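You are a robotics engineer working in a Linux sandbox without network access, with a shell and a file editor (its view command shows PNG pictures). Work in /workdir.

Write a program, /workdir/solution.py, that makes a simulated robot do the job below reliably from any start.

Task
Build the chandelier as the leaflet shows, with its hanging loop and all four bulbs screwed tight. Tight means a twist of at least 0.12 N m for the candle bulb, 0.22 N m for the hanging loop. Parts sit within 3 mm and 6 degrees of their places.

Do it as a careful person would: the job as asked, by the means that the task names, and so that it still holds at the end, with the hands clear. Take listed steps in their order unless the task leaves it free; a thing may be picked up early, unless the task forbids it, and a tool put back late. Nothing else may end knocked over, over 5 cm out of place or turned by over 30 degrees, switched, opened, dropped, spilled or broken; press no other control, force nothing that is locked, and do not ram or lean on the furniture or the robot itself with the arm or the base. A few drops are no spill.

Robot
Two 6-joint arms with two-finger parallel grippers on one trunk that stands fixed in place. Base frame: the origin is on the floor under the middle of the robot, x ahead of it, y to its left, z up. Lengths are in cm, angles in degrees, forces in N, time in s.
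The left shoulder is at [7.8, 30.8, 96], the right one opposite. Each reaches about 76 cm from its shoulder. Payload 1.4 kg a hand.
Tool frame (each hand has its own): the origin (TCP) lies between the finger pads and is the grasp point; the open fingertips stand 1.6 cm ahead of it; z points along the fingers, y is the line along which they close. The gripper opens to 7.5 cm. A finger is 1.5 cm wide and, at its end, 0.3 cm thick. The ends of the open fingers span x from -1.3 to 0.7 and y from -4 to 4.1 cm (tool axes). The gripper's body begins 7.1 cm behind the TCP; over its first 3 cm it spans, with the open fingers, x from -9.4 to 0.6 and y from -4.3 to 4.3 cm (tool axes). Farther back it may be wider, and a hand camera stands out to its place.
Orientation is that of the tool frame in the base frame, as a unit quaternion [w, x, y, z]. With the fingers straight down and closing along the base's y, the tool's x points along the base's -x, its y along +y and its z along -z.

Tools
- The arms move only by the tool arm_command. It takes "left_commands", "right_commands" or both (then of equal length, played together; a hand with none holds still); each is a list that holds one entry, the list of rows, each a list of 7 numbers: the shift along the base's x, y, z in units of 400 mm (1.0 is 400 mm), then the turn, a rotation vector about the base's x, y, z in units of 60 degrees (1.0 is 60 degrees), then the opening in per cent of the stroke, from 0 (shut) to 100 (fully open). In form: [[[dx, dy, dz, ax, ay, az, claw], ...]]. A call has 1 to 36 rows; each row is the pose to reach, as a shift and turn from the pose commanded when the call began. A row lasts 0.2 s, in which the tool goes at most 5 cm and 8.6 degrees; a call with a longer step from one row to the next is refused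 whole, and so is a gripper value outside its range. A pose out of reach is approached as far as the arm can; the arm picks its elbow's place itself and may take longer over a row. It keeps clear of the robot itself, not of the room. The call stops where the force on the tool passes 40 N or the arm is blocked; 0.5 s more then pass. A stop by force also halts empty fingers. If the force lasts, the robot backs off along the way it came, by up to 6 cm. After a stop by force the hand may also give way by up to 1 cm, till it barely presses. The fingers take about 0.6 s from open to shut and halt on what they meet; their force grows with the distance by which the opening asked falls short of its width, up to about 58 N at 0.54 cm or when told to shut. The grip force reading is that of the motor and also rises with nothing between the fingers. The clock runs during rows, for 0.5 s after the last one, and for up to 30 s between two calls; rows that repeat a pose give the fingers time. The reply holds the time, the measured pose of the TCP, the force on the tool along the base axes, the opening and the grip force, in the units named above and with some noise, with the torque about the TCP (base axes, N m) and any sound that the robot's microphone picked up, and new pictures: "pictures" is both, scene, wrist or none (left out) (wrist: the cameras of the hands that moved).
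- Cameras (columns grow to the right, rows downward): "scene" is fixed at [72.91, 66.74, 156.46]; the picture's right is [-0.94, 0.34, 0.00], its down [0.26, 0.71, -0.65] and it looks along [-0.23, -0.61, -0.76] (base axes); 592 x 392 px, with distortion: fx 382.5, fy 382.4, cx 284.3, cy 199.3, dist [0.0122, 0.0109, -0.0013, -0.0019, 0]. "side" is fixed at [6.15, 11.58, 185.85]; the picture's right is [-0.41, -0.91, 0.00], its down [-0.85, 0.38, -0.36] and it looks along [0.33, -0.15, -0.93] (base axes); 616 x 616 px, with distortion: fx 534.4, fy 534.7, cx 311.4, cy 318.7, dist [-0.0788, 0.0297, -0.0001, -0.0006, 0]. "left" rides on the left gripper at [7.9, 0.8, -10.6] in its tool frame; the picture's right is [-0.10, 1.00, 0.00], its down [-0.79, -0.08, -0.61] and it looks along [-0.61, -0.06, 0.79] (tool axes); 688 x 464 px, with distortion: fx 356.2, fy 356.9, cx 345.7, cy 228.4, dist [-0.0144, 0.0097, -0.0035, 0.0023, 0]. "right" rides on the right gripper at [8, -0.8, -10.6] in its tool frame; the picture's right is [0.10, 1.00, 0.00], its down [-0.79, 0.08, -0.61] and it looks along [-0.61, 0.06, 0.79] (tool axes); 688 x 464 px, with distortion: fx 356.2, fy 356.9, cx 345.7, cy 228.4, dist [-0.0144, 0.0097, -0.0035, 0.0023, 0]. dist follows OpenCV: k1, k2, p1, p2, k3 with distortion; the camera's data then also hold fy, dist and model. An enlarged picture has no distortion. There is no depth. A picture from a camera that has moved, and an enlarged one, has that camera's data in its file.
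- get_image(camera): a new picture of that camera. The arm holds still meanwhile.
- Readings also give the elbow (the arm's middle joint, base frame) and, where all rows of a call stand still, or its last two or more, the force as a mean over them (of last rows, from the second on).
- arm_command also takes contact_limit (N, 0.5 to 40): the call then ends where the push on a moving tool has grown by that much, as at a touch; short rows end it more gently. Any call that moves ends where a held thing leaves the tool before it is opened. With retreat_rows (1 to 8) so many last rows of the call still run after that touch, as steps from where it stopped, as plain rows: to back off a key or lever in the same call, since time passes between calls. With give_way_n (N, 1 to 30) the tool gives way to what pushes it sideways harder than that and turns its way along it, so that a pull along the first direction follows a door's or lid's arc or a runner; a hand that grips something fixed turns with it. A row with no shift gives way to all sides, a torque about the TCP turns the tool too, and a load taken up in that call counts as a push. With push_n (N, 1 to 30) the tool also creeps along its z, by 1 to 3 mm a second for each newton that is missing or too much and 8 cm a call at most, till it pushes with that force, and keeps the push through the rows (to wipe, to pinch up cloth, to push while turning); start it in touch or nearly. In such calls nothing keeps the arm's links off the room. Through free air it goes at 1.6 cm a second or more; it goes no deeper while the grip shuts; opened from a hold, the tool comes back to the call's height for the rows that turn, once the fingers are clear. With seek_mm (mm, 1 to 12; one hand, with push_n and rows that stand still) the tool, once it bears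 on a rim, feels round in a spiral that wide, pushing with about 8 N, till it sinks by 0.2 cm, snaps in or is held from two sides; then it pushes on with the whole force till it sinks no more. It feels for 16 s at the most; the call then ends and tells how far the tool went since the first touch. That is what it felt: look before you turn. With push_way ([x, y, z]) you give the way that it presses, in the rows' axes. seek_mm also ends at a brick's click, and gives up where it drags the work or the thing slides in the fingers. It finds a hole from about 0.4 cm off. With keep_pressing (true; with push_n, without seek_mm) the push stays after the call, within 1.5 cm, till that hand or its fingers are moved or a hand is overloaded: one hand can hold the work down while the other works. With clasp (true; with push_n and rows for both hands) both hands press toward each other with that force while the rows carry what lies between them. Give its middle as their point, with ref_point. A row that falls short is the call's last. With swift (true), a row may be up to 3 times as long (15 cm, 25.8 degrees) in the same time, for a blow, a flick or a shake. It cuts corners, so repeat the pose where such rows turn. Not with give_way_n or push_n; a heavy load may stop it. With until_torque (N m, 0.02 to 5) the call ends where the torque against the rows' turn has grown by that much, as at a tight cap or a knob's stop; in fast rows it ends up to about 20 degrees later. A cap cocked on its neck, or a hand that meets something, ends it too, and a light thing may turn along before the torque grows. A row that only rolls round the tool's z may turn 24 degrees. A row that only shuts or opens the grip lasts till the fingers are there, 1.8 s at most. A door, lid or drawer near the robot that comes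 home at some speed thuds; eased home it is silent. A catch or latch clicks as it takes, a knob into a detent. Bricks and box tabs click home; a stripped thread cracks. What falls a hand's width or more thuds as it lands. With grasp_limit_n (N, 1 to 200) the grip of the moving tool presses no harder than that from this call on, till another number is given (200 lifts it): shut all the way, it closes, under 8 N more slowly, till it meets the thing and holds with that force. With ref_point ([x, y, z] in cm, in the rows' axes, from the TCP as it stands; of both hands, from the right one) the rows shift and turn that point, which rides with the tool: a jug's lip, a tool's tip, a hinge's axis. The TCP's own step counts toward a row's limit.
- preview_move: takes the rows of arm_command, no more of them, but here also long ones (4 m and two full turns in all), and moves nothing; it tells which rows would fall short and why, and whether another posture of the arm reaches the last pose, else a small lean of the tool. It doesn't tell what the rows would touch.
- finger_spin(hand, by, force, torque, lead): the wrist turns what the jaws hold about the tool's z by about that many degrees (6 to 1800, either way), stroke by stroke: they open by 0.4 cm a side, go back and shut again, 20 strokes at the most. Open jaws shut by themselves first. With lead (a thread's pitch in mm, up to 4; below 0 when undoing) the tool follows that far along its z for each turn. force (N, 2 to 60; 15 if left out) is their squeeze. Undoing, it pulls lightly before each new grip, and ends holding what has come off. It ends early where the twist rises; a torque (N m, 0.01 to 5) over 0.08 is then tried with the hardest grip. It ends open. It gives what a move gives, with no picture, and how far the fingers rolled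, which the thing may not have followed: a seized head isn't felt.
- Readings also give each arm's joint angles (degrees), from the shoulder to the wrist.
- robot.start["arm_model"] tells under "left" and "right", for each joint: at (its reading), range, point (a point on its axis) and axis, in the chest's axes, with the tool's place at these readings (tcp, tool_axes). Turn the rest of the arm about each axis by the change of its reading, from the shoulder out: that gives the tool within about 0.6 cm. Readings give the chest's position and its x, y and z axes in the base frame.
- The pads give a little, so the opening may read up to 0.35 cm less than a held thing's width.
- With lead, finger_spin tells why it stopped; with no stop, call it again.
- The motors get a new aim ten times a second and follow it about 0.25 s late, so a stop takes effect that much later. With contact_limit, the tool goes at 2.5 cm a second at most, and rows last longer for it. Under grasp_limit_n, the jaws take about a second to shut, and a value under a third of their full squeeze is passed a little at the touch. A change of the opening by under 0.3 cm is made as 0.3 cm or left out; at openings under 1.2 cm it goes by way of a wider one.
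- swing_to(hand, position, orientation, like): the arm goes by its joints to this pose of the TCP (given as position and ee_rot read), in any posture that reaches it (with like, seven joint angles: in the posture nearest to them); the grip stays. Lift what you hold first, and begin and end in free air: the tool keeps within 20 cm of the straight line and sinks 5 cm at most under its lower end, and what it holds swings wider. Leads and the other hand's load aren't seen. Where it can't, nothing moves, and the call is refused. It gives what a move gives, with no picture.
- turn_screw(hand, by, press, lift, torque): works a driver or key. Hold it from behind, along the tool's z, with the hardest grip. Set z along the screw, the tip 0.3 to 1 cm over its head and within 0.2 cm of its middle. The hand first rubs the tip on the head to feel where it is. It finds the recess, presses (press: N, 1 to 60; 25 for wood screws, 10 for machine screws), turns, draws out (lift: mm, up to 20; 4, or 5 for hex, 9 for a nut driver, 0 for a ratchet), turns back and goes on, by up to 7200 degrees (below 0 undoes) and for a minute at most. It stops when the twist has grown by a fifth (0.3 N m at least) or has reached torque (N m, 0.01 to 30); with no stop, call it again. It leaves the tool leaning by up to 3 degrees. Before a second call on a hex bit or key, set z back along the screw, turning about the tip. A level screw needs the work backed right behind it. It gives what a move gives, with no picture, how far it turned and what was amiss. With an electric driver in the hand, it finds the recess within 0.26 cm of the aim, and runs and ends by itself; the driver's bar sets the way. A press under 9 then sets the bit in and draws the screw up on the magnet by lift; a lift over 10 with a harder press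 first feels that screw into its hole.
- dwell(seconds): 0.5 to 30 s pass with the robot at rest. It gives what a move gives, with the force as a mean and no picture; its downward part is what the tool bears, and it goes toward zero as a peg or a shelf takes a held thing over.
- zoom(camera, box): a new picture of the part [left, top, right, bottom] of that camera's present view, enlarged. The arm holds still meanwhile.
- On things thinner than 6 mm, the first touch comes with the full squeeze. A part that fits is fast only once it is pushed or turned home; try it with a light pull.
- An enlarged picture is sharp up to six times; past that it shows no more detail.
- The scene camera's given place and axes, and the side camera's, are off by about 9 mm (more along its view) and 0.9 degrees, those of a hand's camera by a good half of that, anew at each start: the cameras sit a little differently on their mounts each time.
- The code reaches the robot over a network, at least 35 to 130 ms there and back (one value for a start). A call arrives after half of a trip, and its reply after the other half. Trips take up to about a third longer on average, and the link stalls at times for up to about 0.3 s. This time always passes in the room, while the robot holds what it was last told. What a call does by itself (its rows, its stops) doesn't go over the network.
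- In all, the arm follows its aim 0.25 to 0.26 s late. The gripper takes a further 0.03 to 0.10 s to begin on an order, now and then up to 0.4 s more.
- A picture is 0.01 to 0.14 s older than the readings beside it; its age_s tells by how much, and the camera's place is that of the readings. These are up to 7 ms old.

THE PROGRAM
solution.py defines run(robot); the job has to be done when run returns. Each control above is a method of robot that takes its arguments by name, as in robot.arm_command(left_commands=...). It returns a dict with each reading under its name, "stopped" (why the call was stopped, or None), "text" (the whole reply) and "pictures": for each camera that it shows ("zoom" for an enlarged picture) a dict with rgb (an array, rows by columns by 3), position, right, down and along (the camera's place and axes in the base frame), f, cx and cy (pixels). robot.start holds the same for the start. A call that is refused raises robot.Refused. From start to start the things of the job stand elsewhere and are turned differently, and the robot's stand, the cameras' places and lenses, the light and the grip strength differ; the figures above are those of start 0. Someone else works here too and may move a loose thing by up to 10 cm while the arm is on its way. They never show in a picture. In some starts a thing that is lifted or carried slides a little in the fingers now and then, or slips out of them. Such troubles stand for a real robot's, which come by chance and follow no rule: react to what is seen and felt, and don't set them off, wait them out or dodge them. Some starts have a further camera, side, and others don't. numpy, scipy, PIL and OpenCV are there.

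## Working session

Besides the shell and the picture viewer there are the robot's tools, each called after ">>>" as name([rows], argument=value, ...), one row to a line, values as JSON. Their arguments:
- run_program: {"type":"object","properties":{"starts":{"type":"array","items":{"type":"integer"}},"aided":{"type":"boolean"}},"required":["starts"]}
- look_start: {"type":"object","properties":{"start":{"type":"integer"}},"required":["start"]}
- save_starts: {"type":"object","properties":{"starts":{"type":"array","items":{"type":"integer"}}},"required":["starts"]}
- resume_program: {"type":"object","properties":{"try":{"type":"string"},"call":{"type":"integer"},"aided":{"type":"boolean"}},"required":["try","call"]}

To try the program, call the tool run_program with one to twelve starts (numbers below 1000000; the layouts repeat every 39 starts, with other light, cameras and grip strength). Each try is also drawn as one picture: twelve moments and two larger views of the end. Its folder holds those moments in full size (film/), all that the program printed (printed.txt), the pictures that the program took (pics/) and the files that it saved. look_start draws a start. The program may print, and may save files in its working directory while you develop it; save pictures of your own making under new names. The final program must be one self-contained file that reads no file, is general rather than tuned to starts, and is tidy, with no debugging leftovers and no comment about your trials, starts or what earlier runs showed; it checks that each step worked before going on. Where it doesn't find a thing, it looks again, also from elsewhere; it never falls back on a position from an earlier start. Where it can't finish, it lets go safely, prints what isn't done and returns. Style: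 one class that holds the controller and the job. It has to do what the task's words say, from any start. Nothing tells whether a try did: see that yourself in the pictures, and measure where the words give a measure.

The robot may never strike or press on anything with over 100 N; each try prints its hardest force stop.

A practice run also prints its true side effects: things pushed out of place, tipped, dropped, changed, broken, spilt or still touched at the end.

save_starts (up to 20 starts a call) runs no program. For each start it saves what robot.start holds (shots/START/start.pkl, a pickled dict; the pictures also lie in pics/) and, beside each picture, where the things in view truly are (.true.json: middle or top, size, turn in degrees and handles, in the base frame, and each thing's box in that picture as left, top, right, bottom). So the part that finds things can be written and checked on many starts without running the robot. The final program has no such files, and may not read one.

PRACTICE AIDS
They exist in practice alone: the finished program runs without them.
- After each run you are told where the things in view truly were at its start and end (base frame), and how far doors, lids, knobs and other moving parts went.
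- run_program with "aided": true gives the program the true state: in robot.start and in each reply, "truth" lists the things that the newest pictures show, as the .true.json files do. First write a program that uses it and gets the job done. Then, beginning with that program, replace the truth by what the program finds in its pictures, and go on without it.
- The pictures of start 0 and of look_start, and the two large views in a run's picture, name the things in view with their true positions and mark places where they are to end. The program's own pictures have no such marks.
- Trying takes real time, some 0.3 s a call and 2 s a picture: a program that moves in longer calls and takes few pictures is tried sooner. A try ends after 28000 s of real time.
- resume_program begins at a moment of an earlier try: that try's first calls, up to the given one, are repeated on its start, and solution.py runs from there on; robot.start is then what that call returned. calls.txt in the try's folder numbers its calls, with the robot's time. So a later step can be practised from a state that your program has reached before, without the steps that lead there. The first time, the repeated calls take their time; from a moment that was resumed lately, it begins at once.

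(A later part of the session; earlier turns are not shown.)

```bash
cd /workdir; cat src/k_skills.py
```

```text
    # ------------------------------------------------------------ handling

    def close_on(self, plan):
        """Go to a thing, see that it is still there, and close the fingers on it."""
        hand, item, arm = plan.hand, plan.item, self.arms[plan.hand]
        before = item.frame
        self.travel(hand, raised(before @ plan.grasp, hover_over(item)), plan.opening)
        if not self.sight_loose(self.look(hand), item):
            raise Setback(f"the {item.kind.name} is not where it was")
        if is_round(item.kind, item.frame):
            item.frame = pose(item.frame[:3, 3], before[:3, :3])
        change = gap(item.frame @ plan.grasp, before @ plan.grasp)
        if length(change[:3]) > 1.2 or length(change[3:]) > 8:
            raise Setback(f"the {item.kind.name} has moved")
        goal = item.frame @ plan.grasp
        self.glide(hand, raised(goal, 1.5))
        self.glide(hand, goal, 0.5)
        miss = gap(self.tool(hand), goal)
        if length(miss[:2]) > 0.25 or miss[2] > 0.25:
            self.glide(hand, goal, 0.5)
        if self.tool(hand)[2, 3] > goal[2, 3] + 0.6:
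            raise Setback(f"the fingers do not get down beside the {item.kind.name}")
        held = inverse(self.tool(hand)) @ item.frame
        if abs(self.grip(hand, 0.0, item.kind.squeeze) - grasps_of(item.kind).width + 0.1) > 0.45:
            self.grip(hand, plan.opening)
            raise Setback(f"the fingers have missed the {item.kind.name}")
        arm.item, arm.held = item, pose(-Y * carry(held, item.kind.grips[0][0])[1]) @ held

    def take(self, plan):
        """Pick a part up, and note how to put it back."""
        hand, item, place = plan.hand, plan.item, plan.item.seat
        self.close_on(plan)
        self.arms[hand].source = Record(hand=hand, item=item, grasp=plan.grasp, opening=plan.opening, goal=item.frame,
                                        holder=item.holder, seat=place, yaw=0.0, drop=0.0)
        item.holder = item.seat = None
        height = item.frame[2, 3] + hover_over(item) + 3.0 * (item.kind is ARM)
        if place:
            place.part, place.done = None, False
            self.rock(hand, raised(item.frame, place.mouth + 0.4), NO_FORCE)
        self.rise(hand, height - item.frame[2, 3])

    def let_go(self, hand, widest=STROKE):
        """Open the fingers a little and rise clear of the thing."""
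        arm = self.arms[hand]
        item, arm.item = arm.item, None
        self.grip(hand, min(widest, girth(item.kind, item.frame) + 1.2))
        self.rise(hand, hover_over(item))

    def set_down(self, plan):
        """Carry the held part to its goal on the table or in a holder."""
        hand, item = plan.hand, plan.item
        self.travel(hand, raised(plan.goal @ plan.grasp, 4.0))
        self.sight_held(hand, [self.look(hand)])
        goal = self.tool_for(hand, plan.goal)
        if np.isinf(self.stand_costs(hand, goal[None], (0, 2), grasps_of(item.kind).width, self.others(item), -0.3))[0]:
            goal = plan.goal @ plan.grasp
            goal = raised(goal, max(0, TABLE - carry(goal @ self.arms[hand].held, item.shape.skin)[:, 2].min()))
        self.glide(hand, raised(goal, 2.0 if plan.holder else 0.6))
        if plan.holder:
            self.rock(hand, plan.goal)
        else:
            self.glide(hand, raised(goal, -0.15), 0.25, force=-0.8 * Z)
        item.frame, item.holder = plan.goal, plan.holder
        try:
            self.let_go(hand, plan.opening)
        finally:
            item.frame = plan.goal
        self.sight_loose(self.look(hand), item)

    def tool_for(self, hand, frame):
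        """The tool's pose that puts the held thing at a pose; a round one may be turned about its own axis."""
        arm = self.arms[hand]
        tool = frame @ inverse(arm.held)
        if arm.item.kind is ARM or arm.item.kind.period and not is_upright(frame):
            return tool
        now = self.tool(hand) @ arm.held
        return pose(frame[:3, 3], swing(now[:3, 2], frame[:3, 2]) @ now[:3, :3]) @ inverse(arm.held)

    def slide_hub(self, plan):
        """Slide the hub over the table with the hand taking about half of its weight."""
        hand, arm = plan.hand, self.arms[plan.hand]
        self.close_on(plan)
        goal = plan.goal @ inverse(arm.held)
        pull = 6 * Z + 2 * unit(gap(goal, self.tool(hand))[:3] * (1, 1, 0))
        try:
            self.follow(hand, [self.joints(hand)], 6 * Z, 0.6)
            for _ in range(3):
                self.glide(hand, goal, 1.0, force=pull, stride=1.2)
                miss = gap(goal, self.tool(hand))[:3] * (1, 1, 0)
                if length(miss) < 0.7:
                    break
                pull = 6 * Z + pull * (1, 1, 0) * 0.6 + np.minimum(1.5 * length(miss), 3) * unit(miss)
        finally:
            arm.item = None
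            self.hub.frame = pose(np.r_[self.hub.frame[:2, 3], TABLE], turn(Z * heading(self.hub.frame[:3, 0])))
            self.release(hand, 4.0)
        self.rise(hand, 6.0)
        self.find_chandelier()

    def rake(self, item):
        """Draw a part that is out of reach nearer, with the shut fingers pressed on its top."""
        plan = self.choose_rake(item)
        if np.isinf(plan.cost):
            raise Setback(f"no hand can move the {item.kind.name}")
        hand, before = plan.hand, middle_of(item)
        self.travel(hand, raised(plan.tool, 3.0), 0.0)
        self.glide(hand, plan.tool, 0.5)
        try:
            self.glide(hand, raised(plan.tool, -0.3), 0.2, force=-2 * Z)
            self.glide(hand, pose(plan.pull - 0.3 * Z) @ plan.tool, 0.4, force=0.3 * plan.pull - 2 * Z)
        finally:
            item.frame = pose((gap(self.tool(hand), plan.tool)[:3]) * (1, 1, 0)) @ item.frame
        self.rise(hand, 5.0)
        view = self.look_at(middle_of(item), 26)
        if view and self.sight_loose(view, item) and length(middle_of(item) - before) < 1.0:
            raise Setback(f"the {item.kind.name} has not come nearer")

    def aim_at(self, hand, place):
        """Look at the held part and its seat together. Returns the seat's pose as this hand sees it."""
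        item, base = self.arms[hand].item, self.base_of(place)
        mouth = carry(raised(self.seat_pose(place), place.mouth), place.kind.tip)
        views = [self.look(hand), self.look(hand, (mouth + middle_of(item)) / 2, 6.5 if place.kind is ARM else 5.0)]
        if not self.sight_held(hand, views):
            raise Setback(f"the {item.kind.name} does not sit in the hand as it should")
        frame = self.sight_base(views, base, mouth)
        if frame is None:
            self.seats_in_doubt = True
            raise Setback(f"the seat of the {item.kind.name} is not where it was")
        return pose((frame @ place.frame)[:3, 3], turn(Z * heading(frame[:3, 0])) @ place.frame[:3, :3])

    def tipped(self, hand, frame, lean, shift):
        """The tool's pose that puts the held part at a pose, leant about its tip by a vector (degrees) and shifted."""
        tip = carry(frame, self.arms[hand].item.kind.tip)
        return pose(tip + shift, turn(np.cross(Z, lean))) @ pose(-tip) @ self.tool_for(hand, frame)

    def tip_from(self, hand, frame):
        """How far the held part's tip is from where it would be with the part at a pose."""
        item = self.arms[hand].item
        return carry(item.frame, item.kind.tip) - carry(frame, item.kind.tip)

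    def best_way(self, hand, mouth, ways, costs):
        """The way across a mouth along which the hand sweeps the held part best, and the part's lean for it."""
        item = self.arms[hand].item
        leans = ways * (TIPPING if item.kind.peg else -TIPPING)
        tools = np.array([self.tipped(hand, mouth, lean, 0.5 * Z) for lean in leans])
        best = self.stand_costs(hand, tools, [0], grasps_of(item.kind).width, self.others(item), -0.5, costs).argmin()
        return ways[best], leans[best]

    def touch_down(self, hand, mouth, way, lean, short, depth):
        """Set the leant part on the mouth of its seat, short of the middle. Returns the height of its tip there."""
        for _ in range(3):
            self.glide(hand, self.tipped(hand, mouth, lean, 0.5 * Z - short * way), 0.3)
            self.glide(hand, self.tipped(hand, mouth, lean, -depth * Z - short * way), 0.2, force=-1.2 * Z)
            touch = self.tip_from(hand, mouth)
            if touch[2] < -0.6 or abs(touch @ np.cross(Z, way)) < 0.15 and abs(touch @ way + short) < 0.2:
                break
        return touch[2]

    def feel_in(self, hand, place, attempt):
        """Tip the held part, set it on the mouth of its seat short of the middle, and sweep it on while righting it.

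        Its low edge dips in and so leads it to the middle. Returns the seat's pose if the part has sunk in."""
        mouth = raised(self.aim_at(hand, place), place.mouth)
        outward = unit((mouth[:3, 3] - foot(hand)) * (1, 1, 0))
        ways = about(2, np.arange(45, 360, 90)) @ mouth[:3, 0] if place.kind is ARM else about(2, YAWS[::3]) @ outward
        way, lean = self.best_way(hand, mouth, ways, 3 * np.abs(ways @ outward) + attempt * self.random.uniform(0, 2, len(ways)))
        self.glide(hand, self.tipped(hand, mouth, lean, Z - 0.25 * way), 0.6)
        mouth = raised(self.aim_at(hand, place), place.mouth)
        self.touch_down(hand, mouth, way, lean, 0.25, 0.2)
        leant, ahead, depth, push = (np.interp(range(16), (0, 5, 12, 15), values) for values in SWEEP)
        tools = np.array([self.tipped(hand, mouth, a * lean, b * way - c * Z) for a, b, c in zip(leant, ahead, depth)])
        self.follow(hand, self.readings(hand, tools), push[:, None] * way - 1.2 * Z)
        end = self.tip_from(hand, mouth)
        if end[2] < -0.45 and length(end[:2]) < 0.45:
            return pose(end * (1, 1, 0) - place.mouth * Z) @ mouth
        return None

    def press(self, hand, mouth, lean, shift, push):
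        """Press the leant part lightly toward a place at its seat's mouth. Returns where its tip has got to.

        A jolt as the thread takes may stop the arm, which then goes on."""
        tool = self.tipped(hand, mouth, lean, shift)
        try:
            self.glide(hand, tool, 0.1, force=push - 1.2 * Z)
        except Setback:
            self.glide(hand, tool, 0.1, force=push - 1.2 * Z)
        return self.tip_from(hand, mouth)

    def feel_socket(self, hand, place, attempt):
        """Set the held bulb's pin on the rim of its socket and move it across, step by step, till it drops in.

        It moves along the camera's line of sight, where the aim is least sure. Returns the seat's pose if the pin
        has sunk to where the thread begins; beside the socket it would sink further."""
        over = self.tool_for(hand, raised(self.seat_pose(place), place.mouth + HOVER))
        ahead = unit(np.cross(over[:3, 1], Z))
        ahead *= np.copysign(1, ahead @ over[:3, :3] @ (0.3, 0, 1))
        self.glide(hand, self.choose_lookout(hand, place, over, ahead), 0.8)
        mouth = raised(self.aim_at(hand, place), place.mouth)
        self.glide(hand, over, 0.8)
        mouth = pose((0.0, 0.0, 0.25, -0.25, 0.0)[attempt] * np.cross(Z, ahead)) @ mouth
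        way, lean = self.best_way(hand, mouth, np.array([ahead, -ahead]), np.roll((0.0, 5.0), attempt))
        rim = self.touch_down(hand, mouth, way, lean, 0.6, 0.45)
        if rim < -0.5:
            return None
        for along in (-0.25, 0.0, 0.25, 0.55):
            tip = self.press(hand, mouth, lean, along * way + (rim - 0.3) * Z, 0.8 * way)
            if tip[2] < rim - 0.22:
                break
        tip = self.press(hand, mouth, 0 * lean, tip * (1, 1, 0) + (rim - 0.8) * Z, NO_FORCE)
        if 0.36 < rim - tip[2] < 0.92 and length(tip[:2]) < 0.8:
            return pose(tip * (1, 1, 0) - place.mouth * Z) @ mouth
        return None

    def rock(self, hand, frame, force=-2.5 * Z):
        """Take the held part up or down to a pose, rocking it less and less so that it does not bind."""
        height = self.tip_from(hand, frame)[2]
        shares = np.linspace(1, 0, 20)
        leans = about(2, 1080 * shares) @ X * 2.0 * np.minimum(2 * shares, 1)[:, None]
        tools = [self.tipped(hand, frame, lean, height * max(2 * share - 1, 0) * Z) for lean, share in zip(leans, shares)]
        self.follow(hand, self.readings(hand, np.array(tools)), force)

    def lower(self, hand, place, goal):
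        """Take a part that has entered its seat on down to a pose. Returns whether it may be let go there."""
        if not place.thread and place.kind is not ARM:
            self.glide(hand, self.tool_for(hand, goal), 0.8, force=-0.5 * Z)
        for _ in range(2):
            if self.tip_from(hand, goal)[2] > 0.4:
                self.rock(hand, goal)
        miss = self.tip_from(hand, goal)
        return miss[2] < 0.6 and length(miss[:2]) < 0.6 if place.kind is ARM else miss[2] < 0.6 + place.mouth / 2

    def insert(self, plan):
        """Bring the held part to its seat and let it go there."""
        hand, place, item = plan.hand, plan.seat, plan.item
        turned = pose(axes=turn(Z * plan.yaw))
        self.travel(hand, raised(self.seat_pose(place) @ turned @ plan.grasp, place.mouth + HOVER))
        for attempt in range(5):
            frame = (self.feel_socket if place.kind is BULB else self.feel_in)(hand, place, attempt)
            if frame is not None and self.lower(hand, place, raised(frame, plan.drop)):
                break
            self.draw_back(hand)
        else:
            self.seats_in_doubt = True
            raise Setback(f"the {place.kind.name} does not go onto its seat")
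        axes = frame[:3, :3] if place.kind is ARM else turn(Z * heading(item.frame[:3, 0]))
        self.follow(hand, [self.joints(hand)], -0.5 * Z, 0.3)
        try:
            self.let_go(hand)
        finally:
            item.frame = pose(self.seat_pose(place)[:3, 3] + plan.drop * bool(place.thread) * Z, axes)
            item.seat, place.part, place.turned = place, item, 0.0

    def twist(self, hand):
        """The torque (N m) that holds the hand back in a clockwise turn, beyond its own friction."""
        return self.state[hand + "_torque"][2] - WRIST_DRAG

    def circle(self, plan, item, yaw, force=None):
        """Take the hand round the axis of a standing part to a yaw."""
        yaws = np.linspace(plan.yaw, yaw, int(abs(yaw - plan.yaw) / 7) + 2)[1:]
        tools, plan.yaw = turning_tools(item.kind, item.frame, yaws, plan.tilt), yaw
        self.follow(plan.hand, readings_for(plan.hand, tools, self.arms[plan.hand].errors), force)

    def stroke(self, plan, item):
        """Grip a part on its thread and turn it as far as the hand can. Returns whether it has got tight.

        As it comes home the steps get smaller, and the hand presses so that the table holds the chandelier."""
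        hand, place, thread = plan.hand, item.seat, item.seat.thread
        floor = self.seat_pose(place)[2, 3]
        try:
            if self.grip(hand, 0.0, thread.squeeze) < item.kind.grips[0][2] - 0.8:
                raise Setback(f"the fingers have missed the {item.kind.name}")
            while plan.yaw > plan.low:
                step = min(plan.yaw - plan.low, 4 if plan.firm else np.clip(thread.home - 60 - place.turned, 10, 65))
                sink = np.clip(item.frame[2, 3] - floor, 0, step / 360 * thread.pitch)
                item.frame = raised(spun(item.frame, item.frame[:3, 3], -step), -sink)
                place.turned += step
                self.circle(plan, item, plan.yaw - step, -(50 if plan.firm else 25) * thread.twist * Z)
                twist = self.twist(hand)
                plan.firm = plan.firm + 1 if twist > 0.11 else 0
                if plan.firm > 1 and twist > thread.twist + max(0.06, 0.28 - 0.04 * plan.firm):
                    return True
            return False
        finally:
            self.release(hand, plan.opening)

    def screw(self, item):
        """Turn a part that stands on its thread, stroke by stroke. Returns whether it has got tight."""
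        plan, place = self.choose_strokes(item.kind, item.frame, self.others(item)), item.seat
        if np.isinf(plan.cost):
            raise Setback(f"no hand can turn the {item.kind.name}")
        plan.yaw, plan.firm, limit, tight = plan.entry, 0, place.turned + 2100, False
        self.travel(plan.hand, raised(turning_tools(item.kind, item.frame, plan.yaw, plan.tilt), 4.5), plan.opening)
        if self.height_of(self.look(plan.hand), item) is None and self.setbacks < 2:
            raise Setback(f"the {item.kind.name} does not show on its thread")
        self.glide(plan.hand, turning_tools(item.kind, item.frame, plan.yaw, plan.tilt), 0.8)
        while not tight and place.turned < limit:
            start = plan.high - ((plan.high - heading(item.frame[:3, 0])) % 180 if item.kind.period else 0)
            self.circle(plan, item, start if start > plan.low + 15 else plan.high)
            tight = self.stroke(plan, item)
        self.circle(plan, item, plan.entry)
        self.rise(plan.hand, 5.5)
        return tight
```

```bash
cd /workdir; cat src/l_job.py; cat src/j_plan.py
```

```text
    # ------------------------------------------------------------ the steps

    def set_aside(self, item, places, site, reserved=()):
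        plan = self.choose_spot(item, places, site, reserved)
        if np.isfinite(plan.cost):
            self.take(plan)
            self.set_down(plan)
            return
        view = self.look_at(middle_of(item), 26)
        if view and not self.sight_loose(view, item):
            raise Setback(f"the {item.kind.name} is not where it was")
        if np.isfinite(self.ease(item, self.others(item))):
            raise Setback(f"there is no better place for the {item.kind.name}")
        self.rake(item)

    def in_the_way(self, site, lane):
        """The loose parts that lie where the chandelier is to stand or pass, or that it would put out of reach."""
        whole, found = self.built(site), []
        for step in self.steps[1:]:
            then = self.built(site, step[0].kind)
            for item in (item for item in self.things if item.kind is step[0].kind):
                touches = max(overlap(item, other) for other in then + whole[:5] + lane) > -1.0
                if not touches and length(middle_of(item) - site[:3, 3]) < 28:
                    rest = [other for other in self.others(item) if other is not self.hub and other.kind is not ARM]
                    touches = self.ease(item, rest + then) > self.ease(item, rest) + 3.5
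                if touches:
                    found.append((item, step))
        return found

    def make_room(self):
        """One move toward a hub that stands at its site with nothing in the way. Returns whether all is ready."""
        if not self.comb([HUB, ARM], np.array([35.0, 0.0, TABLE])):
            raise Setback("the hub or an arm is not to be found")
        self.hub = next(item for item in self.things if item.kind is HUB)
        site = self.site = self.site if self.site and self.site.start is self.hub.frame else self.choose_site()
        if np.isinf(site.cost):
            raise Setback("there is no room to build the chandelier")
        count = 0 if site.stays else int(length(site.frame[:3, 3] - self.hub.frame[:3, 3]) / 2) + 2
        lane = [thing(HUB, pose(place)) for place in np.linspace(self.hub.frame[:3, 3], site.frame[:3, 3], count)[1:]]
        blocking = self.in_the_way(site.frame, lane)
        if blocking:
            costs = [self.ease(item, self.others(item)) + self.setbacks * self.random.uniform(0, 4) for item, _ in blocking]
            self.set_aside(*blocking[int(np.argmin(costs))], site.frame, lane)
        elif not site.stays:
            self.slide_hub(self.choose_slide(site.frame))
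        return site.stays and not blocking

    def loose(self, sort):
        return [item for item in self.things if item.kind is sort and not item.seat]

    def mount(self, step):
        """One move toward a finished step: fetch a part and fit it, or see a fitted one home. Returns whether all is done.

        An arm that no hand can turn far enough for its seat gets there by way of another seat."""
        sort = step[0].kind
        if self.seats_in_doubt:
            self.find_seats()
        if all(place.done or not place.part for place in step):
            if not self.loose(sort) and not self.comb([sort], self.hub.frame[:3, 3], True):
                raise Setback(f"the next {sort.name} is not to be found")
            empty, fitted = [place for place in step if not place.part], [place.part for place in step if place.part]
            plan = self.choose(self.loose(sort), empty)
            if sort is ARM and fitted and plan.cost > 10 + 3 * self.setbacks:
                plan = min(plan, self.choose(fitted, empty), key=lambda plan: plan.cost)
            if np.isinf(plan.cost):
                self.set_aside(plan.item, [plan.seat], self.hub.frame)
                return False
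            self.take(plan)
            self.insert(plan)
            plan.seat.effort = plan.cost + 3
        self.finish(next(place for place in step if place.part and not place.done))
        return all(place.done for place in step)

    def finish(self, place):
        """See that the part on a seat is there and home, and screw it tight if it has a thread."""
        item, name = place.part, place.kind.name
        height = self.inspect(item, item.frame[2, 3] - self.seat_pose(place)[2, 3])
        if height is None:
            self.forget(item)
            if self.comb([item.kind], middle_of(item), True):
                place.part = None
                raise Setback(f"the {name} has fallen off its seat")
            self.things.append(item)
        self.draw_back(min(SIDE, key=lambda hand: self.arms[hand].parked))
        place.tries += 1
        if place.thread:
            tight = self.screw(item)
            if not place.base:
                self.find_chandelier()
            height = self.inspect(item)
            if not tight and (height or 0) > 0.5:
                item.seat = place.part = None
            if not tight or (height or 0) > 0.3 and place.tries < 2:
                raise Setback(f"the {name} is not tight on its seat")
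        elif (height or 0) > 0.15 + 0.1 * place.tries and np.isfinite(self.ease(item, self.others(item))):
            item.seat = place.part = None
            raise Setback(f"the {name} has stuck above its place")
        place.done = True

    def recover(self):
        """Get the hands empty and clear: a held part goes back to where it was, and one that has fallen is looked for."""
        for hand, arm in self.arms.items():
            item = arm.item
            if item and self.grip(hand, 0.0, item.kind.squeeze) < 0.4:
                arm.item = None
                self.forget(item)
            self.draw_back(hand)
            if arm.item:
                (self.insert if arm.source.seat else self.set_down)(arm.source)
            elif item:
                self.comb([item.kind], middle_of(item), True)

    def persist(self, move, moves):
        """Repeat a move till it tells that its work is done, recovering from setbacks. Returns whether it has got there."""
        for _ in range(moves):
            try:
                self.recover()
                done, self.setbacks = move(), 0
                if done:
                    return True
            except Setback as trouble:
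                print(f"Setback: {trouble}.")
                self.setbacks += 1
                if self.setbacks > 6:
                    break
        return False

    def leave(self):
        """Put down what is still held and take the hands away."""
        self.recover()
        for hand in SIDE:
            self.park(hand)
        return True

    def build(self):
        going = self.hub or self.persist(self.survey, 3)
        going = going and (any(place.part for place in self.steps[0]) or self.persist(self.make_room, 24))
        for step in self.steps:
            going = going and (all(place.done for place in step) or self.persist(functools.partial(self.mount, step), 20))
        self.setbacks = 0
        self.persist(self.leave, 4)
        undone = [place.kind.name for step in self.steps for place in step if not place.done]
        print(f"Not fitted: {', '.join(undone)}." if undone else "The chandelier is built.")


def run(robot):
    Builder(robot).build()
    # ------------------------------------------------------------ planning

    def rooms(self, hand, joints, tool_balls, obstacles):
        """For each posture, the room that the arm has to the table's top, to its ends and to each obstacle."""
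        arm, table = self.arms[hand], self.table
        centres, radii = arm_balls(hand, joints, arm.errors, tool_balls)
        ends = np.minimum(centres[..., 1] - table.right, table.left - centres[..., 1]) + 1.5
        return np.c_[(centres[..., 2] - table.top - radii).min(1), (ends - radii).min(1),
                     clearances(centres, radii, [arm.trunk, *obstacles])]

    def stand_costs(self, hand, tools, lifts, opening, obstacles, least=0.3, costs=0.0):
        """What it costs the hand to be at each pose, at each of the lifts above it: infinite where it cannot."""
        costs = np.broadcast_to(costs, tools.shape[:-2]).astype(float).ravel()
        flat, balls = tools.reshape(-1, 4, 4), hand_balls(min(opening, STROKE))
        postures = np.zeros((len(lifts), len(flat), 6))
        for lift, joints in zip(lifts, postures):
            some = np.isfinite(costs)
            joints[some] = readings_for(hand, raised(flat[some], lift), self.arms[hand].errors)
            room = joint_room(joints[some])
            costs[some] += np.where(room > 2, 3 * np.exp(-np.abs(room) / 7) / len(lifts), np.inf)
        for joints in postures:
            some = np.isfinite(costs)
            if some.any():
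                rooms = self.rooms(hand, joints[some], balls, obstacles) - least
                rooms[:, 0] += 0.2
                crowding = np.exp(-np.abs(rooms) / 0.6) @ np.r_[1.0, np.full(rooms.shape[1] - 1, 3.0)]
                costs[some] += np.where(rooms.min(1) > 0, crowding, np.inf)
        return costs.reshape(tools.shape[:-2])

    def pick_costs(self, hand, item, frames, obstacles):
        """For a thing at each of these poses: the cost of each grasp, and the opening that it takes."""
        grasps = grasps_of(item.kind)
        tools = frames[..., None, None, None, :, :] @ grasps.tools
        steep = np.where(tools[..., 2, 2] < -0.5, grasps.costs, np.inf)
        costs, openings, width = np.full(steep.shape, np.inf), np.zeros(steep.shape), girth(item.kind, item.frame)
        for extra, least, penalty in ((2.4, 0.3, 0.0), (1.1, 0.3, 1.0), (0.6, -0.15, 8.0)):
            open_to = np.where(costs > penalty + 1.5, steep + penalty, np.inf)
            if penalty < 2 or costs.min() > penalty:
                these = self.stand_costs(hand, tools, (0, hover_over(item)), width + extra, obstacles, least, open_to)
                costs, openings = np.minimum(costs, these), np.where(these < costs, width + extra, openings)
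        return costs, openings

    def ease(self, item, obstacles):
        """The cost of the best grasp of a thing by either hand."""
        return min(self.pick_costs(hand, item, item.frame, obstacles)[0].min() for hand in SIDE)

    def seat_costs(self, hand, place, frame, obstacles):
        """For a seat at this pose and each grasp: the cost, the drop, and the yaw by which the part is turned there."""
        grasps = grasps_of(place.kind)
        tools, opening = frame @ grasps.tools, girth(place.kind, frame) + 1.2
        sensible = np.isfinite(grasps.costs).any(-1, keepdims=True) & (np.abs(TILTS[:, None]) <= 90)
        above = self.stand_costs(hand, tools, [place.mouth + HOVER], opening, obstacles, costs=np.where(sensible, 0, np.inf))
        costs = np.array([self.stand_costs(hand, tools, [drop], opening, obstacles, costs=above) + 0.25 * drop
                          for drop in place.drops])
        costs, drops = costs.min(0), np.array(place.drops)[costs.argmin(0)]
        if place.kind is ARM:
            return costs, drops, np.zeros(costs.shape)
        best = np.broadcast_to(costs.argmin(-1)[..., None], costs.shape)
        return np.take_along_axis(costs, best, -1), np.take_along_axis(drops, best, -1), YAWS[best] - YAWS

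    def others(self, item):
        return [other for other in self.things if other is not item]

    def seat_pose(self, place, site=None):
        """Where a seat is, or would be with the hub at a site."""
        if site is None:
            return self.base_of(place).frame @ place.frame
        return (site @ place.base.frame if place.base else site) @ place.frame

    def built(self, site, sort=None):
        """The chandelier at a site as it stands when the turn of this kind has come."""
        steps = itertools.takewhile(lambda step: step[0].kind is not sort, self.steps)
        return [thing(HUB, site)] + [thing(place.kind, self.seat_pose(place, site)) for step in steps for place in step]

    def choose(self, items, places):
        """The best way to bring one of these parts to one of these empty seats, such that the others stay possible."""
        sort = places[0].kind
        plans = [[Record(cost=np.inf, item=item, seat=place) for place in places] for item in items]
        for hand in SIDE:
            picks = [self.pick_costs(hand, item, item.frame, self.others(item)) for item in items]
            fixed = [item for item in self.things if item.kind is not sort or item.seat]
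            for column, place in enumerate(places if any(np.isfinite(pick[0]).any() for pick in picks) else ()):
                costs, drops, yaws = self.seat_costs(hand, place, self.seat_pose(place), fixed)
                for row, (pick, openings) in enumerate(picks):
                    total = pick + costs + 0.3 * self.arms[hand].parked + (items[row].seat.effort if items[row].seat else 0)
                    total += self.setbacks * (self.random.uniform(0, 1.5, len(YAWS)) + self.random.uniform())
                    best, plan = np.unravel_index(total.argmin(), total.shape), plans[row][column]
                    if total[best] < plan.cost:
                        vars(plan).update(cost=total[best], hand=hand, grasp=grasps_of(sort).tools[best],
                                          opening=openings[best], drop=drops[best], yaw=yaws[best])
        pairs = zip(*linear_sum_assignment([[min(plan.cost, 40) for plan in row] for row in plans]))
        return min((plans[row][column] for row, column in pairs), key=lambda plan: plan.cost)

    def choose_spot(self, item, places, site, reserved=()):
        """The best way to set a part down elsewhere, from where it can be brought to one of the seats."""
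        sort, grasps = item.kind, grasps_of(item.kind)
        later = [other for other in self.others(item) if other is not self.hub and not other.seat] + self.built(site, sort)
        around = later + self.group()
        fixed = [other for other in later if other.kind is not sort]
        picks = {hand: self.pick_costs(hand, item, item.frame, self.others(item)) for hand in SIDE}
        usable = {hand: np.min([self.seat_costs(hand, place, self.seat_pose(place, site), fixed)[0] for place in places], 0)
                  for hand in SIDE}
        hands = [hand for hand in SIDE if np.isfinite(picks[hand][0]).any()]
        rest = min(sort.rests + sort.fallen, key=lambda rest: abs(rest[2, 2] - item.frame[2, 2]))
        turns = about(2, [0.0] if is_round(sort, rest) else YAWS)
        grid = np.mgrid[self.table.near + 7:62:2.0, self.table.right + 9:self.table.left - 9:2.0].reshape(2, -1).T
        grid = np.c_[grid, np.full(len(grid), TABLE)]
        size = np.linalg.norm(carry(rest, sort.shape.skin)[:, :2], axis=1).max()
        room = clearances(grid[:, None] + 2 * Z, np.array([size]), [*around, *reserved, *self.built(site)]).min(1)
        reach = {hand: np.linalg.norm(grid - foot(hand) * (1, 1, 0) - TABLE * Z, axis=1) for hand in SIDE}
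        worth = np.where(room > 1.2, 4 * np.exp(-np.abs(room) / 2), np.inf) + np.linalg.norm(grid - middle_of(item), axis=1) / 40
        for some in (hands, [hand for hand in SIDE if np.isfinite(usable[hand]).any()]):
            worth += np.min([((reach[hand] - 38) / 14) ** 4 for hand in some] or [np.inf], 0)
        best = Record(cost=np.inf)
        for count in range(24):
            spot = worth.argmin()
            if np.isinf(worth[spot]) or best.cost < 6 + count / 2 and count > 3:
                break
            frames = poses(grid[spot], turns) @ rest
            there = {hand: self.pick_costs(hand, item, frames, around)[0] for hand in SIDE}
            onward = np.min([(there[hand] + usable[hand]).reshape(len(frames), -1).min(1) for hand in SIDE], 0)
            for hand in hands:
                put = there[hand] if sort.period else there[hand].min(-1, keepdims=True)
                total = picks[hand][0] + put + np.minimum(onward, 30)[:, None, None, None] + worth[spot]
                index = np.unravel_index(total.argmin(), total.shape)
                if total[index] < best.cost:
                    spin = 0 if sort.period else YAWS[there[hand][index[:3]].argmin()] - YAWS[index[3]]
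                    best = Record(cost=total[index], item=item, hand=hand, grasp=grasps.tools[index[1:]],
                                  opening=picks[hand][1][index[1:]], holder=None,
                                  goal=frames[index[0]] @ pose(axes=turn(Z * spin)))
            worth[np.linalg.norm(grid - grid[spot], axis=1) < 5] = np.inf
        return best

    def choose_lookout(self, hand, place, over, ahead):
        """Where, near its pose over a seat, the hand's camera sees most of that seat past the held part."""
        arm, aside = self.arms[hand], np.cross(Z, ahead)
        others, mount = self.others(arm.item), nudge(MOUNT[hand], arm.errors[15:])
        steps = np.array([np.r_[side * aside - back * ahead + lift * Z, dip * aside]
                          for back, side, lift, dip in itertools.product((0, 2.5, 5, 7.5), (0, -3, 3), (0, 3, -2, -4), (0, 25))
                          if lift >= -0.6 * back * (back > 4)])
        costs = np.linalg.norm(steps * ([0.12] * 3 + [0.07] * 3), axis=1)
        halfway, tools = (np.array([nudge(over, step * share) for step in steps]) for share in (0.5, 1.0))
        costs[np.isinf(self.stand_costs(hand, halfway, [0], 3.4, others))] = np.inf
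        costs = self.stand_costs(hand, tools, [0], 3.4, others, 0.5, costs)
        for k in np.flatnonzero(np.isfinite(costs)):
            view = Record(**{**vars(arm.lens), "frame": tools[k] @ mount, "mount": mount, "opening": 3.4})
            block_view(view, others + [thing(arm.item.kind, tools[k] @ arm.held)])
            for part in self.group(self.base_of(place)):
                costs[k] -= (4 if part.kind is SLEEVE else 2) * outline(view, part.shape, part.frame, part).share
        return tools[costs.argmin()]

    def choose_strokes(self, sort, frame, obstacles):
        """The hand and tilt that turn a standing part about its axis best, and the yaws that the strokes may take."""
        yaws, opening = np.arange(0, 360, 5.0), 2 * np.abs(sort.shape.skin[:, :2]).max() + 1.6
        tilts = np.array([0.0, -8, 8, -16, 16, -25, 25, -35, 35])
        tools, best = turning_tools(sort, frame, yaws, tilts[:, None]), Record(cost=np.inf)
        for hand in SIDE:
            low = self.stand_costs(hand, tools, [0], opening, obstacles, 0.5)
            entries = self.stand_costs(hand, tools, [4.5], opening, obstacles, costs=low)
            for tilt, costs, entry in zip(tilts, low, entries):
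                order = np.roll(np.arange(len(yaws)), -np.isinf(costs).argmax())
                for possible, run in itertools.groupby(order, lambda k: np.isfinite(costs[k])):
                    run = list(run)
                    cost = 100 / len(run) + abs(tilt) / 10 + 0.2 * entry[run].min() + 0.3 * self.arms[hand].parked
                    cost += 3 * (5 * len(run) <= sort.period)
                    if possible and len(run) > 8 and cost < best.cost:
                        best = Record(cost=cost, hand=hand, tilt=tilt, opening=opening, low=yaws[run[0]],
                                      high=yaws[run[0]] + 5 * (len(run) - 1), entry=yaws[run[0]] + 5 * entry[run].argmin())
        return best

    def choose_slide(self, site):
        """The best way to slide the hub to a site, and the poses that it passes."""
        hub, best = self.hub, Record(cost=np.inf)
        fixed = [item for item in self.others(hub) if item.kind is ARM or not item.kind.grips]
        step = gap(site, hub.frame)
        for hand in SIDE:
            pick, openings = self.pick_costs(hand, hub, hub.frame, self.others(hub))
            for angle in wrap(step[5], 90) + np.array([-90, 0, 90]):
                frames = np.array([nudge(hub.frame, np.r_[step[:2], 0, 0, 0, angle] * share) for share in np.linspace(0, 1, 5)])
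                total = pick + abs(angle) / 60
                for frame in frames[1:]:
                    total = self.stand_costs(hand, frame @ grasps_of(HUB).tools, (0, 3), 3.4, fixed, 1.0, total)
                index = np.unravel_index(total.argmin(), total.shape)
                if total[index] < best.cost:
                    best = Record(cost=total[index], item=hub, hand=hand, grasp=grasps_of(HUB).tools[index],
                                  opening=openings[index], goal=frames[-1])
        return best

    def choose_rake(self, item):
        """The best way to press the fingertips on a part's top and draw it toward the arm."""
        top = np.r_[middle_of(item)[:2], carry(item.frame, item.shape.skin)[:, 2].max()]
        tilts, leans = np.arange(-45, 46, 7.5)[:, None, None], np.arange(-60, 61, 7.5)[:, None]
        axes, best = aim(YAWS, tilts, leans).reshape(-1, 3, 3), Record(cost=np.inf)
        tools = poses(top - 1.6 * axes[..., 2], axes)
        for hand in SIDE:
            pull = 6 * unit((foot(hand) - top) * (1, 1, 0))
            costs = 6 * (1 + axes[:, 2, 2]) + 2 * np.abs(axes[:, 2, 0])
            for shift in (0 * pull, pull):
                costs = self.stand_costs(hand, pose(shift) @ tools, (0, 3), 0.0, self.others(item), costs=costs)
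            if costs.min() < best.cost:
                best = Record(cost=costs.min(), hand=hand, tool=tools[costs.argmin()], pull=pull)
        return best

    def choose_site(self):
        """Where to build: clear of what is fixed, within easy reach, and with little to be moved for it."""
        hub, arms = self.hub, self.steps[0]
        x, y, yaw = np.mgrid[self.table.near + 9:52:1.5, -27:27.1:1.5, 0:90:15].reshape(3, -1)
        sites = np.vstack([hub.frame[None], poses(np.c_[x, y, np.full(len(x), TABLE)], about(2, yaw))])
        spokes = np.array([place.frame[:3, 0] for place in arms])
        balls = np.vstack([(0, 0, 2, 5.2), np.c_[8 * spokes + 4 * Z, [1.5] * 4], np.c_[12.6 * spokes + 3 * Z, [2.7] * 4]])
        centres = balls[:, :3] @ sites[:, :3, :3].transpose(0, 2, 1) + sites[:, None, :3, 3]
        way = sites[:, :3, 3] - hub.frame[:3, 3]
        lane = hub.frame[:3, 3] + 2 * Z + way[:, None] * np.linspace(0.1, 1, 8)[:, None]
        around = self.others(hub)
        movable = np.array([bool(item.kind.grips) and item.kind is not ARM for item in around])
        room, lane_room = clearances(centres, balls[:, 3], around), clearances(lane, np.full(8, 5.2), around)
        lane_room[0] = FIELD_REACH
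        tubes = centres[:, 5:, :2]
        reach = np.array([np.linalg.norm(tubes - foot(hand)[:2], axis=2) for hand in SIDE])
        rack = next(item for item in self.things if item.kind is ARM)
        rack_hand = int(rack.frame[1, 3] < 0)
        edge = tubes[..., 0].min(1) - self.table.near
        slack = np.r_[0.0, np.ones(len(x))]
        costs = ((np.maximum(reach.min(0) - 41, 0) / 4) ** 2).sum(1) + ((np.maximum(reach[rack_hand] - 48, 0) / 5) ** 2).sum(1)
        costs += (np.maximum(24 - tubes[..., 0], 0) ** 2).sum(1) / 12 + 3 * np.exp(-np.abs(room[:, ~movable].min(1)) / 1.5)
        costs += (np.minimum(room - 1.5, lane_room - 1.2)[:, movable] < 0).sum(1) + slack * (3 + np.linalg.norm(way, axis=1) / 20)
        costs[(edge < 1.3 + 1.5 * slack) | (room[:, ~movable].min(1) < 0.5 + slack) | (lane_room[:, ~movable].min(1) < 0.3)] = np.inf
        fixed = [item for item, loose in zip(around, movable) if not loose]
        hand = list(SIDE)[rack_hand]
        picks = [self.pick_costs(hand, item, item.frame, [other for other in fixed if other is not item])[0]
                 for item in fixed if item.kind is ARM]
        best = Record(cost=np.inf, start=None)
        for _ in range(12):
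            index = costs.argmin()
            if costs[index] >= best.cost:
                break
            site, cost = sites[index], costs[index]
            costs[(np.linalg.norm(way - way[index], axis=1) < 2.5) & (np.abs(wrap(np.r_[1e3, yaw] - np.r_[1e3, yaw][index], 90)) < 16) & (slack == slack[index])] = np.inf
            built = self.built(site)
            seats = [self.seat_costs(hand, place, self.seat_pose(place, site), fixed + built[:1])[0] for place in arms]
            ways = np.array([[min((pick + seat).min(), 14) for seat in seats] for pick in picks])
            cost += 0.4 * np.maximum(ways[linear_sum_assignment(ways)] - 4, 0).sum()
            for place in (place for step in self.steps for place in step if cost < best.cost):
                frame = self.seat_pose(place, site)
                if place.thread:
                    standing = [item for item in built + fixed if length(item.frame[:3, 3] - frame[:3, 3]) > 0.1]
                    cost += 0.2 * self.choose_strokes(place.kind, frame, standing).cost
            slide = self.choose_slide(site) if index and cost < best.cost else None
            if cost < best.cost and (not slide or np.isfinite(slide.cost)):
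                best = Record(cost=cost, frame=site, start=hub.frame, stays=not index)
        return best
```

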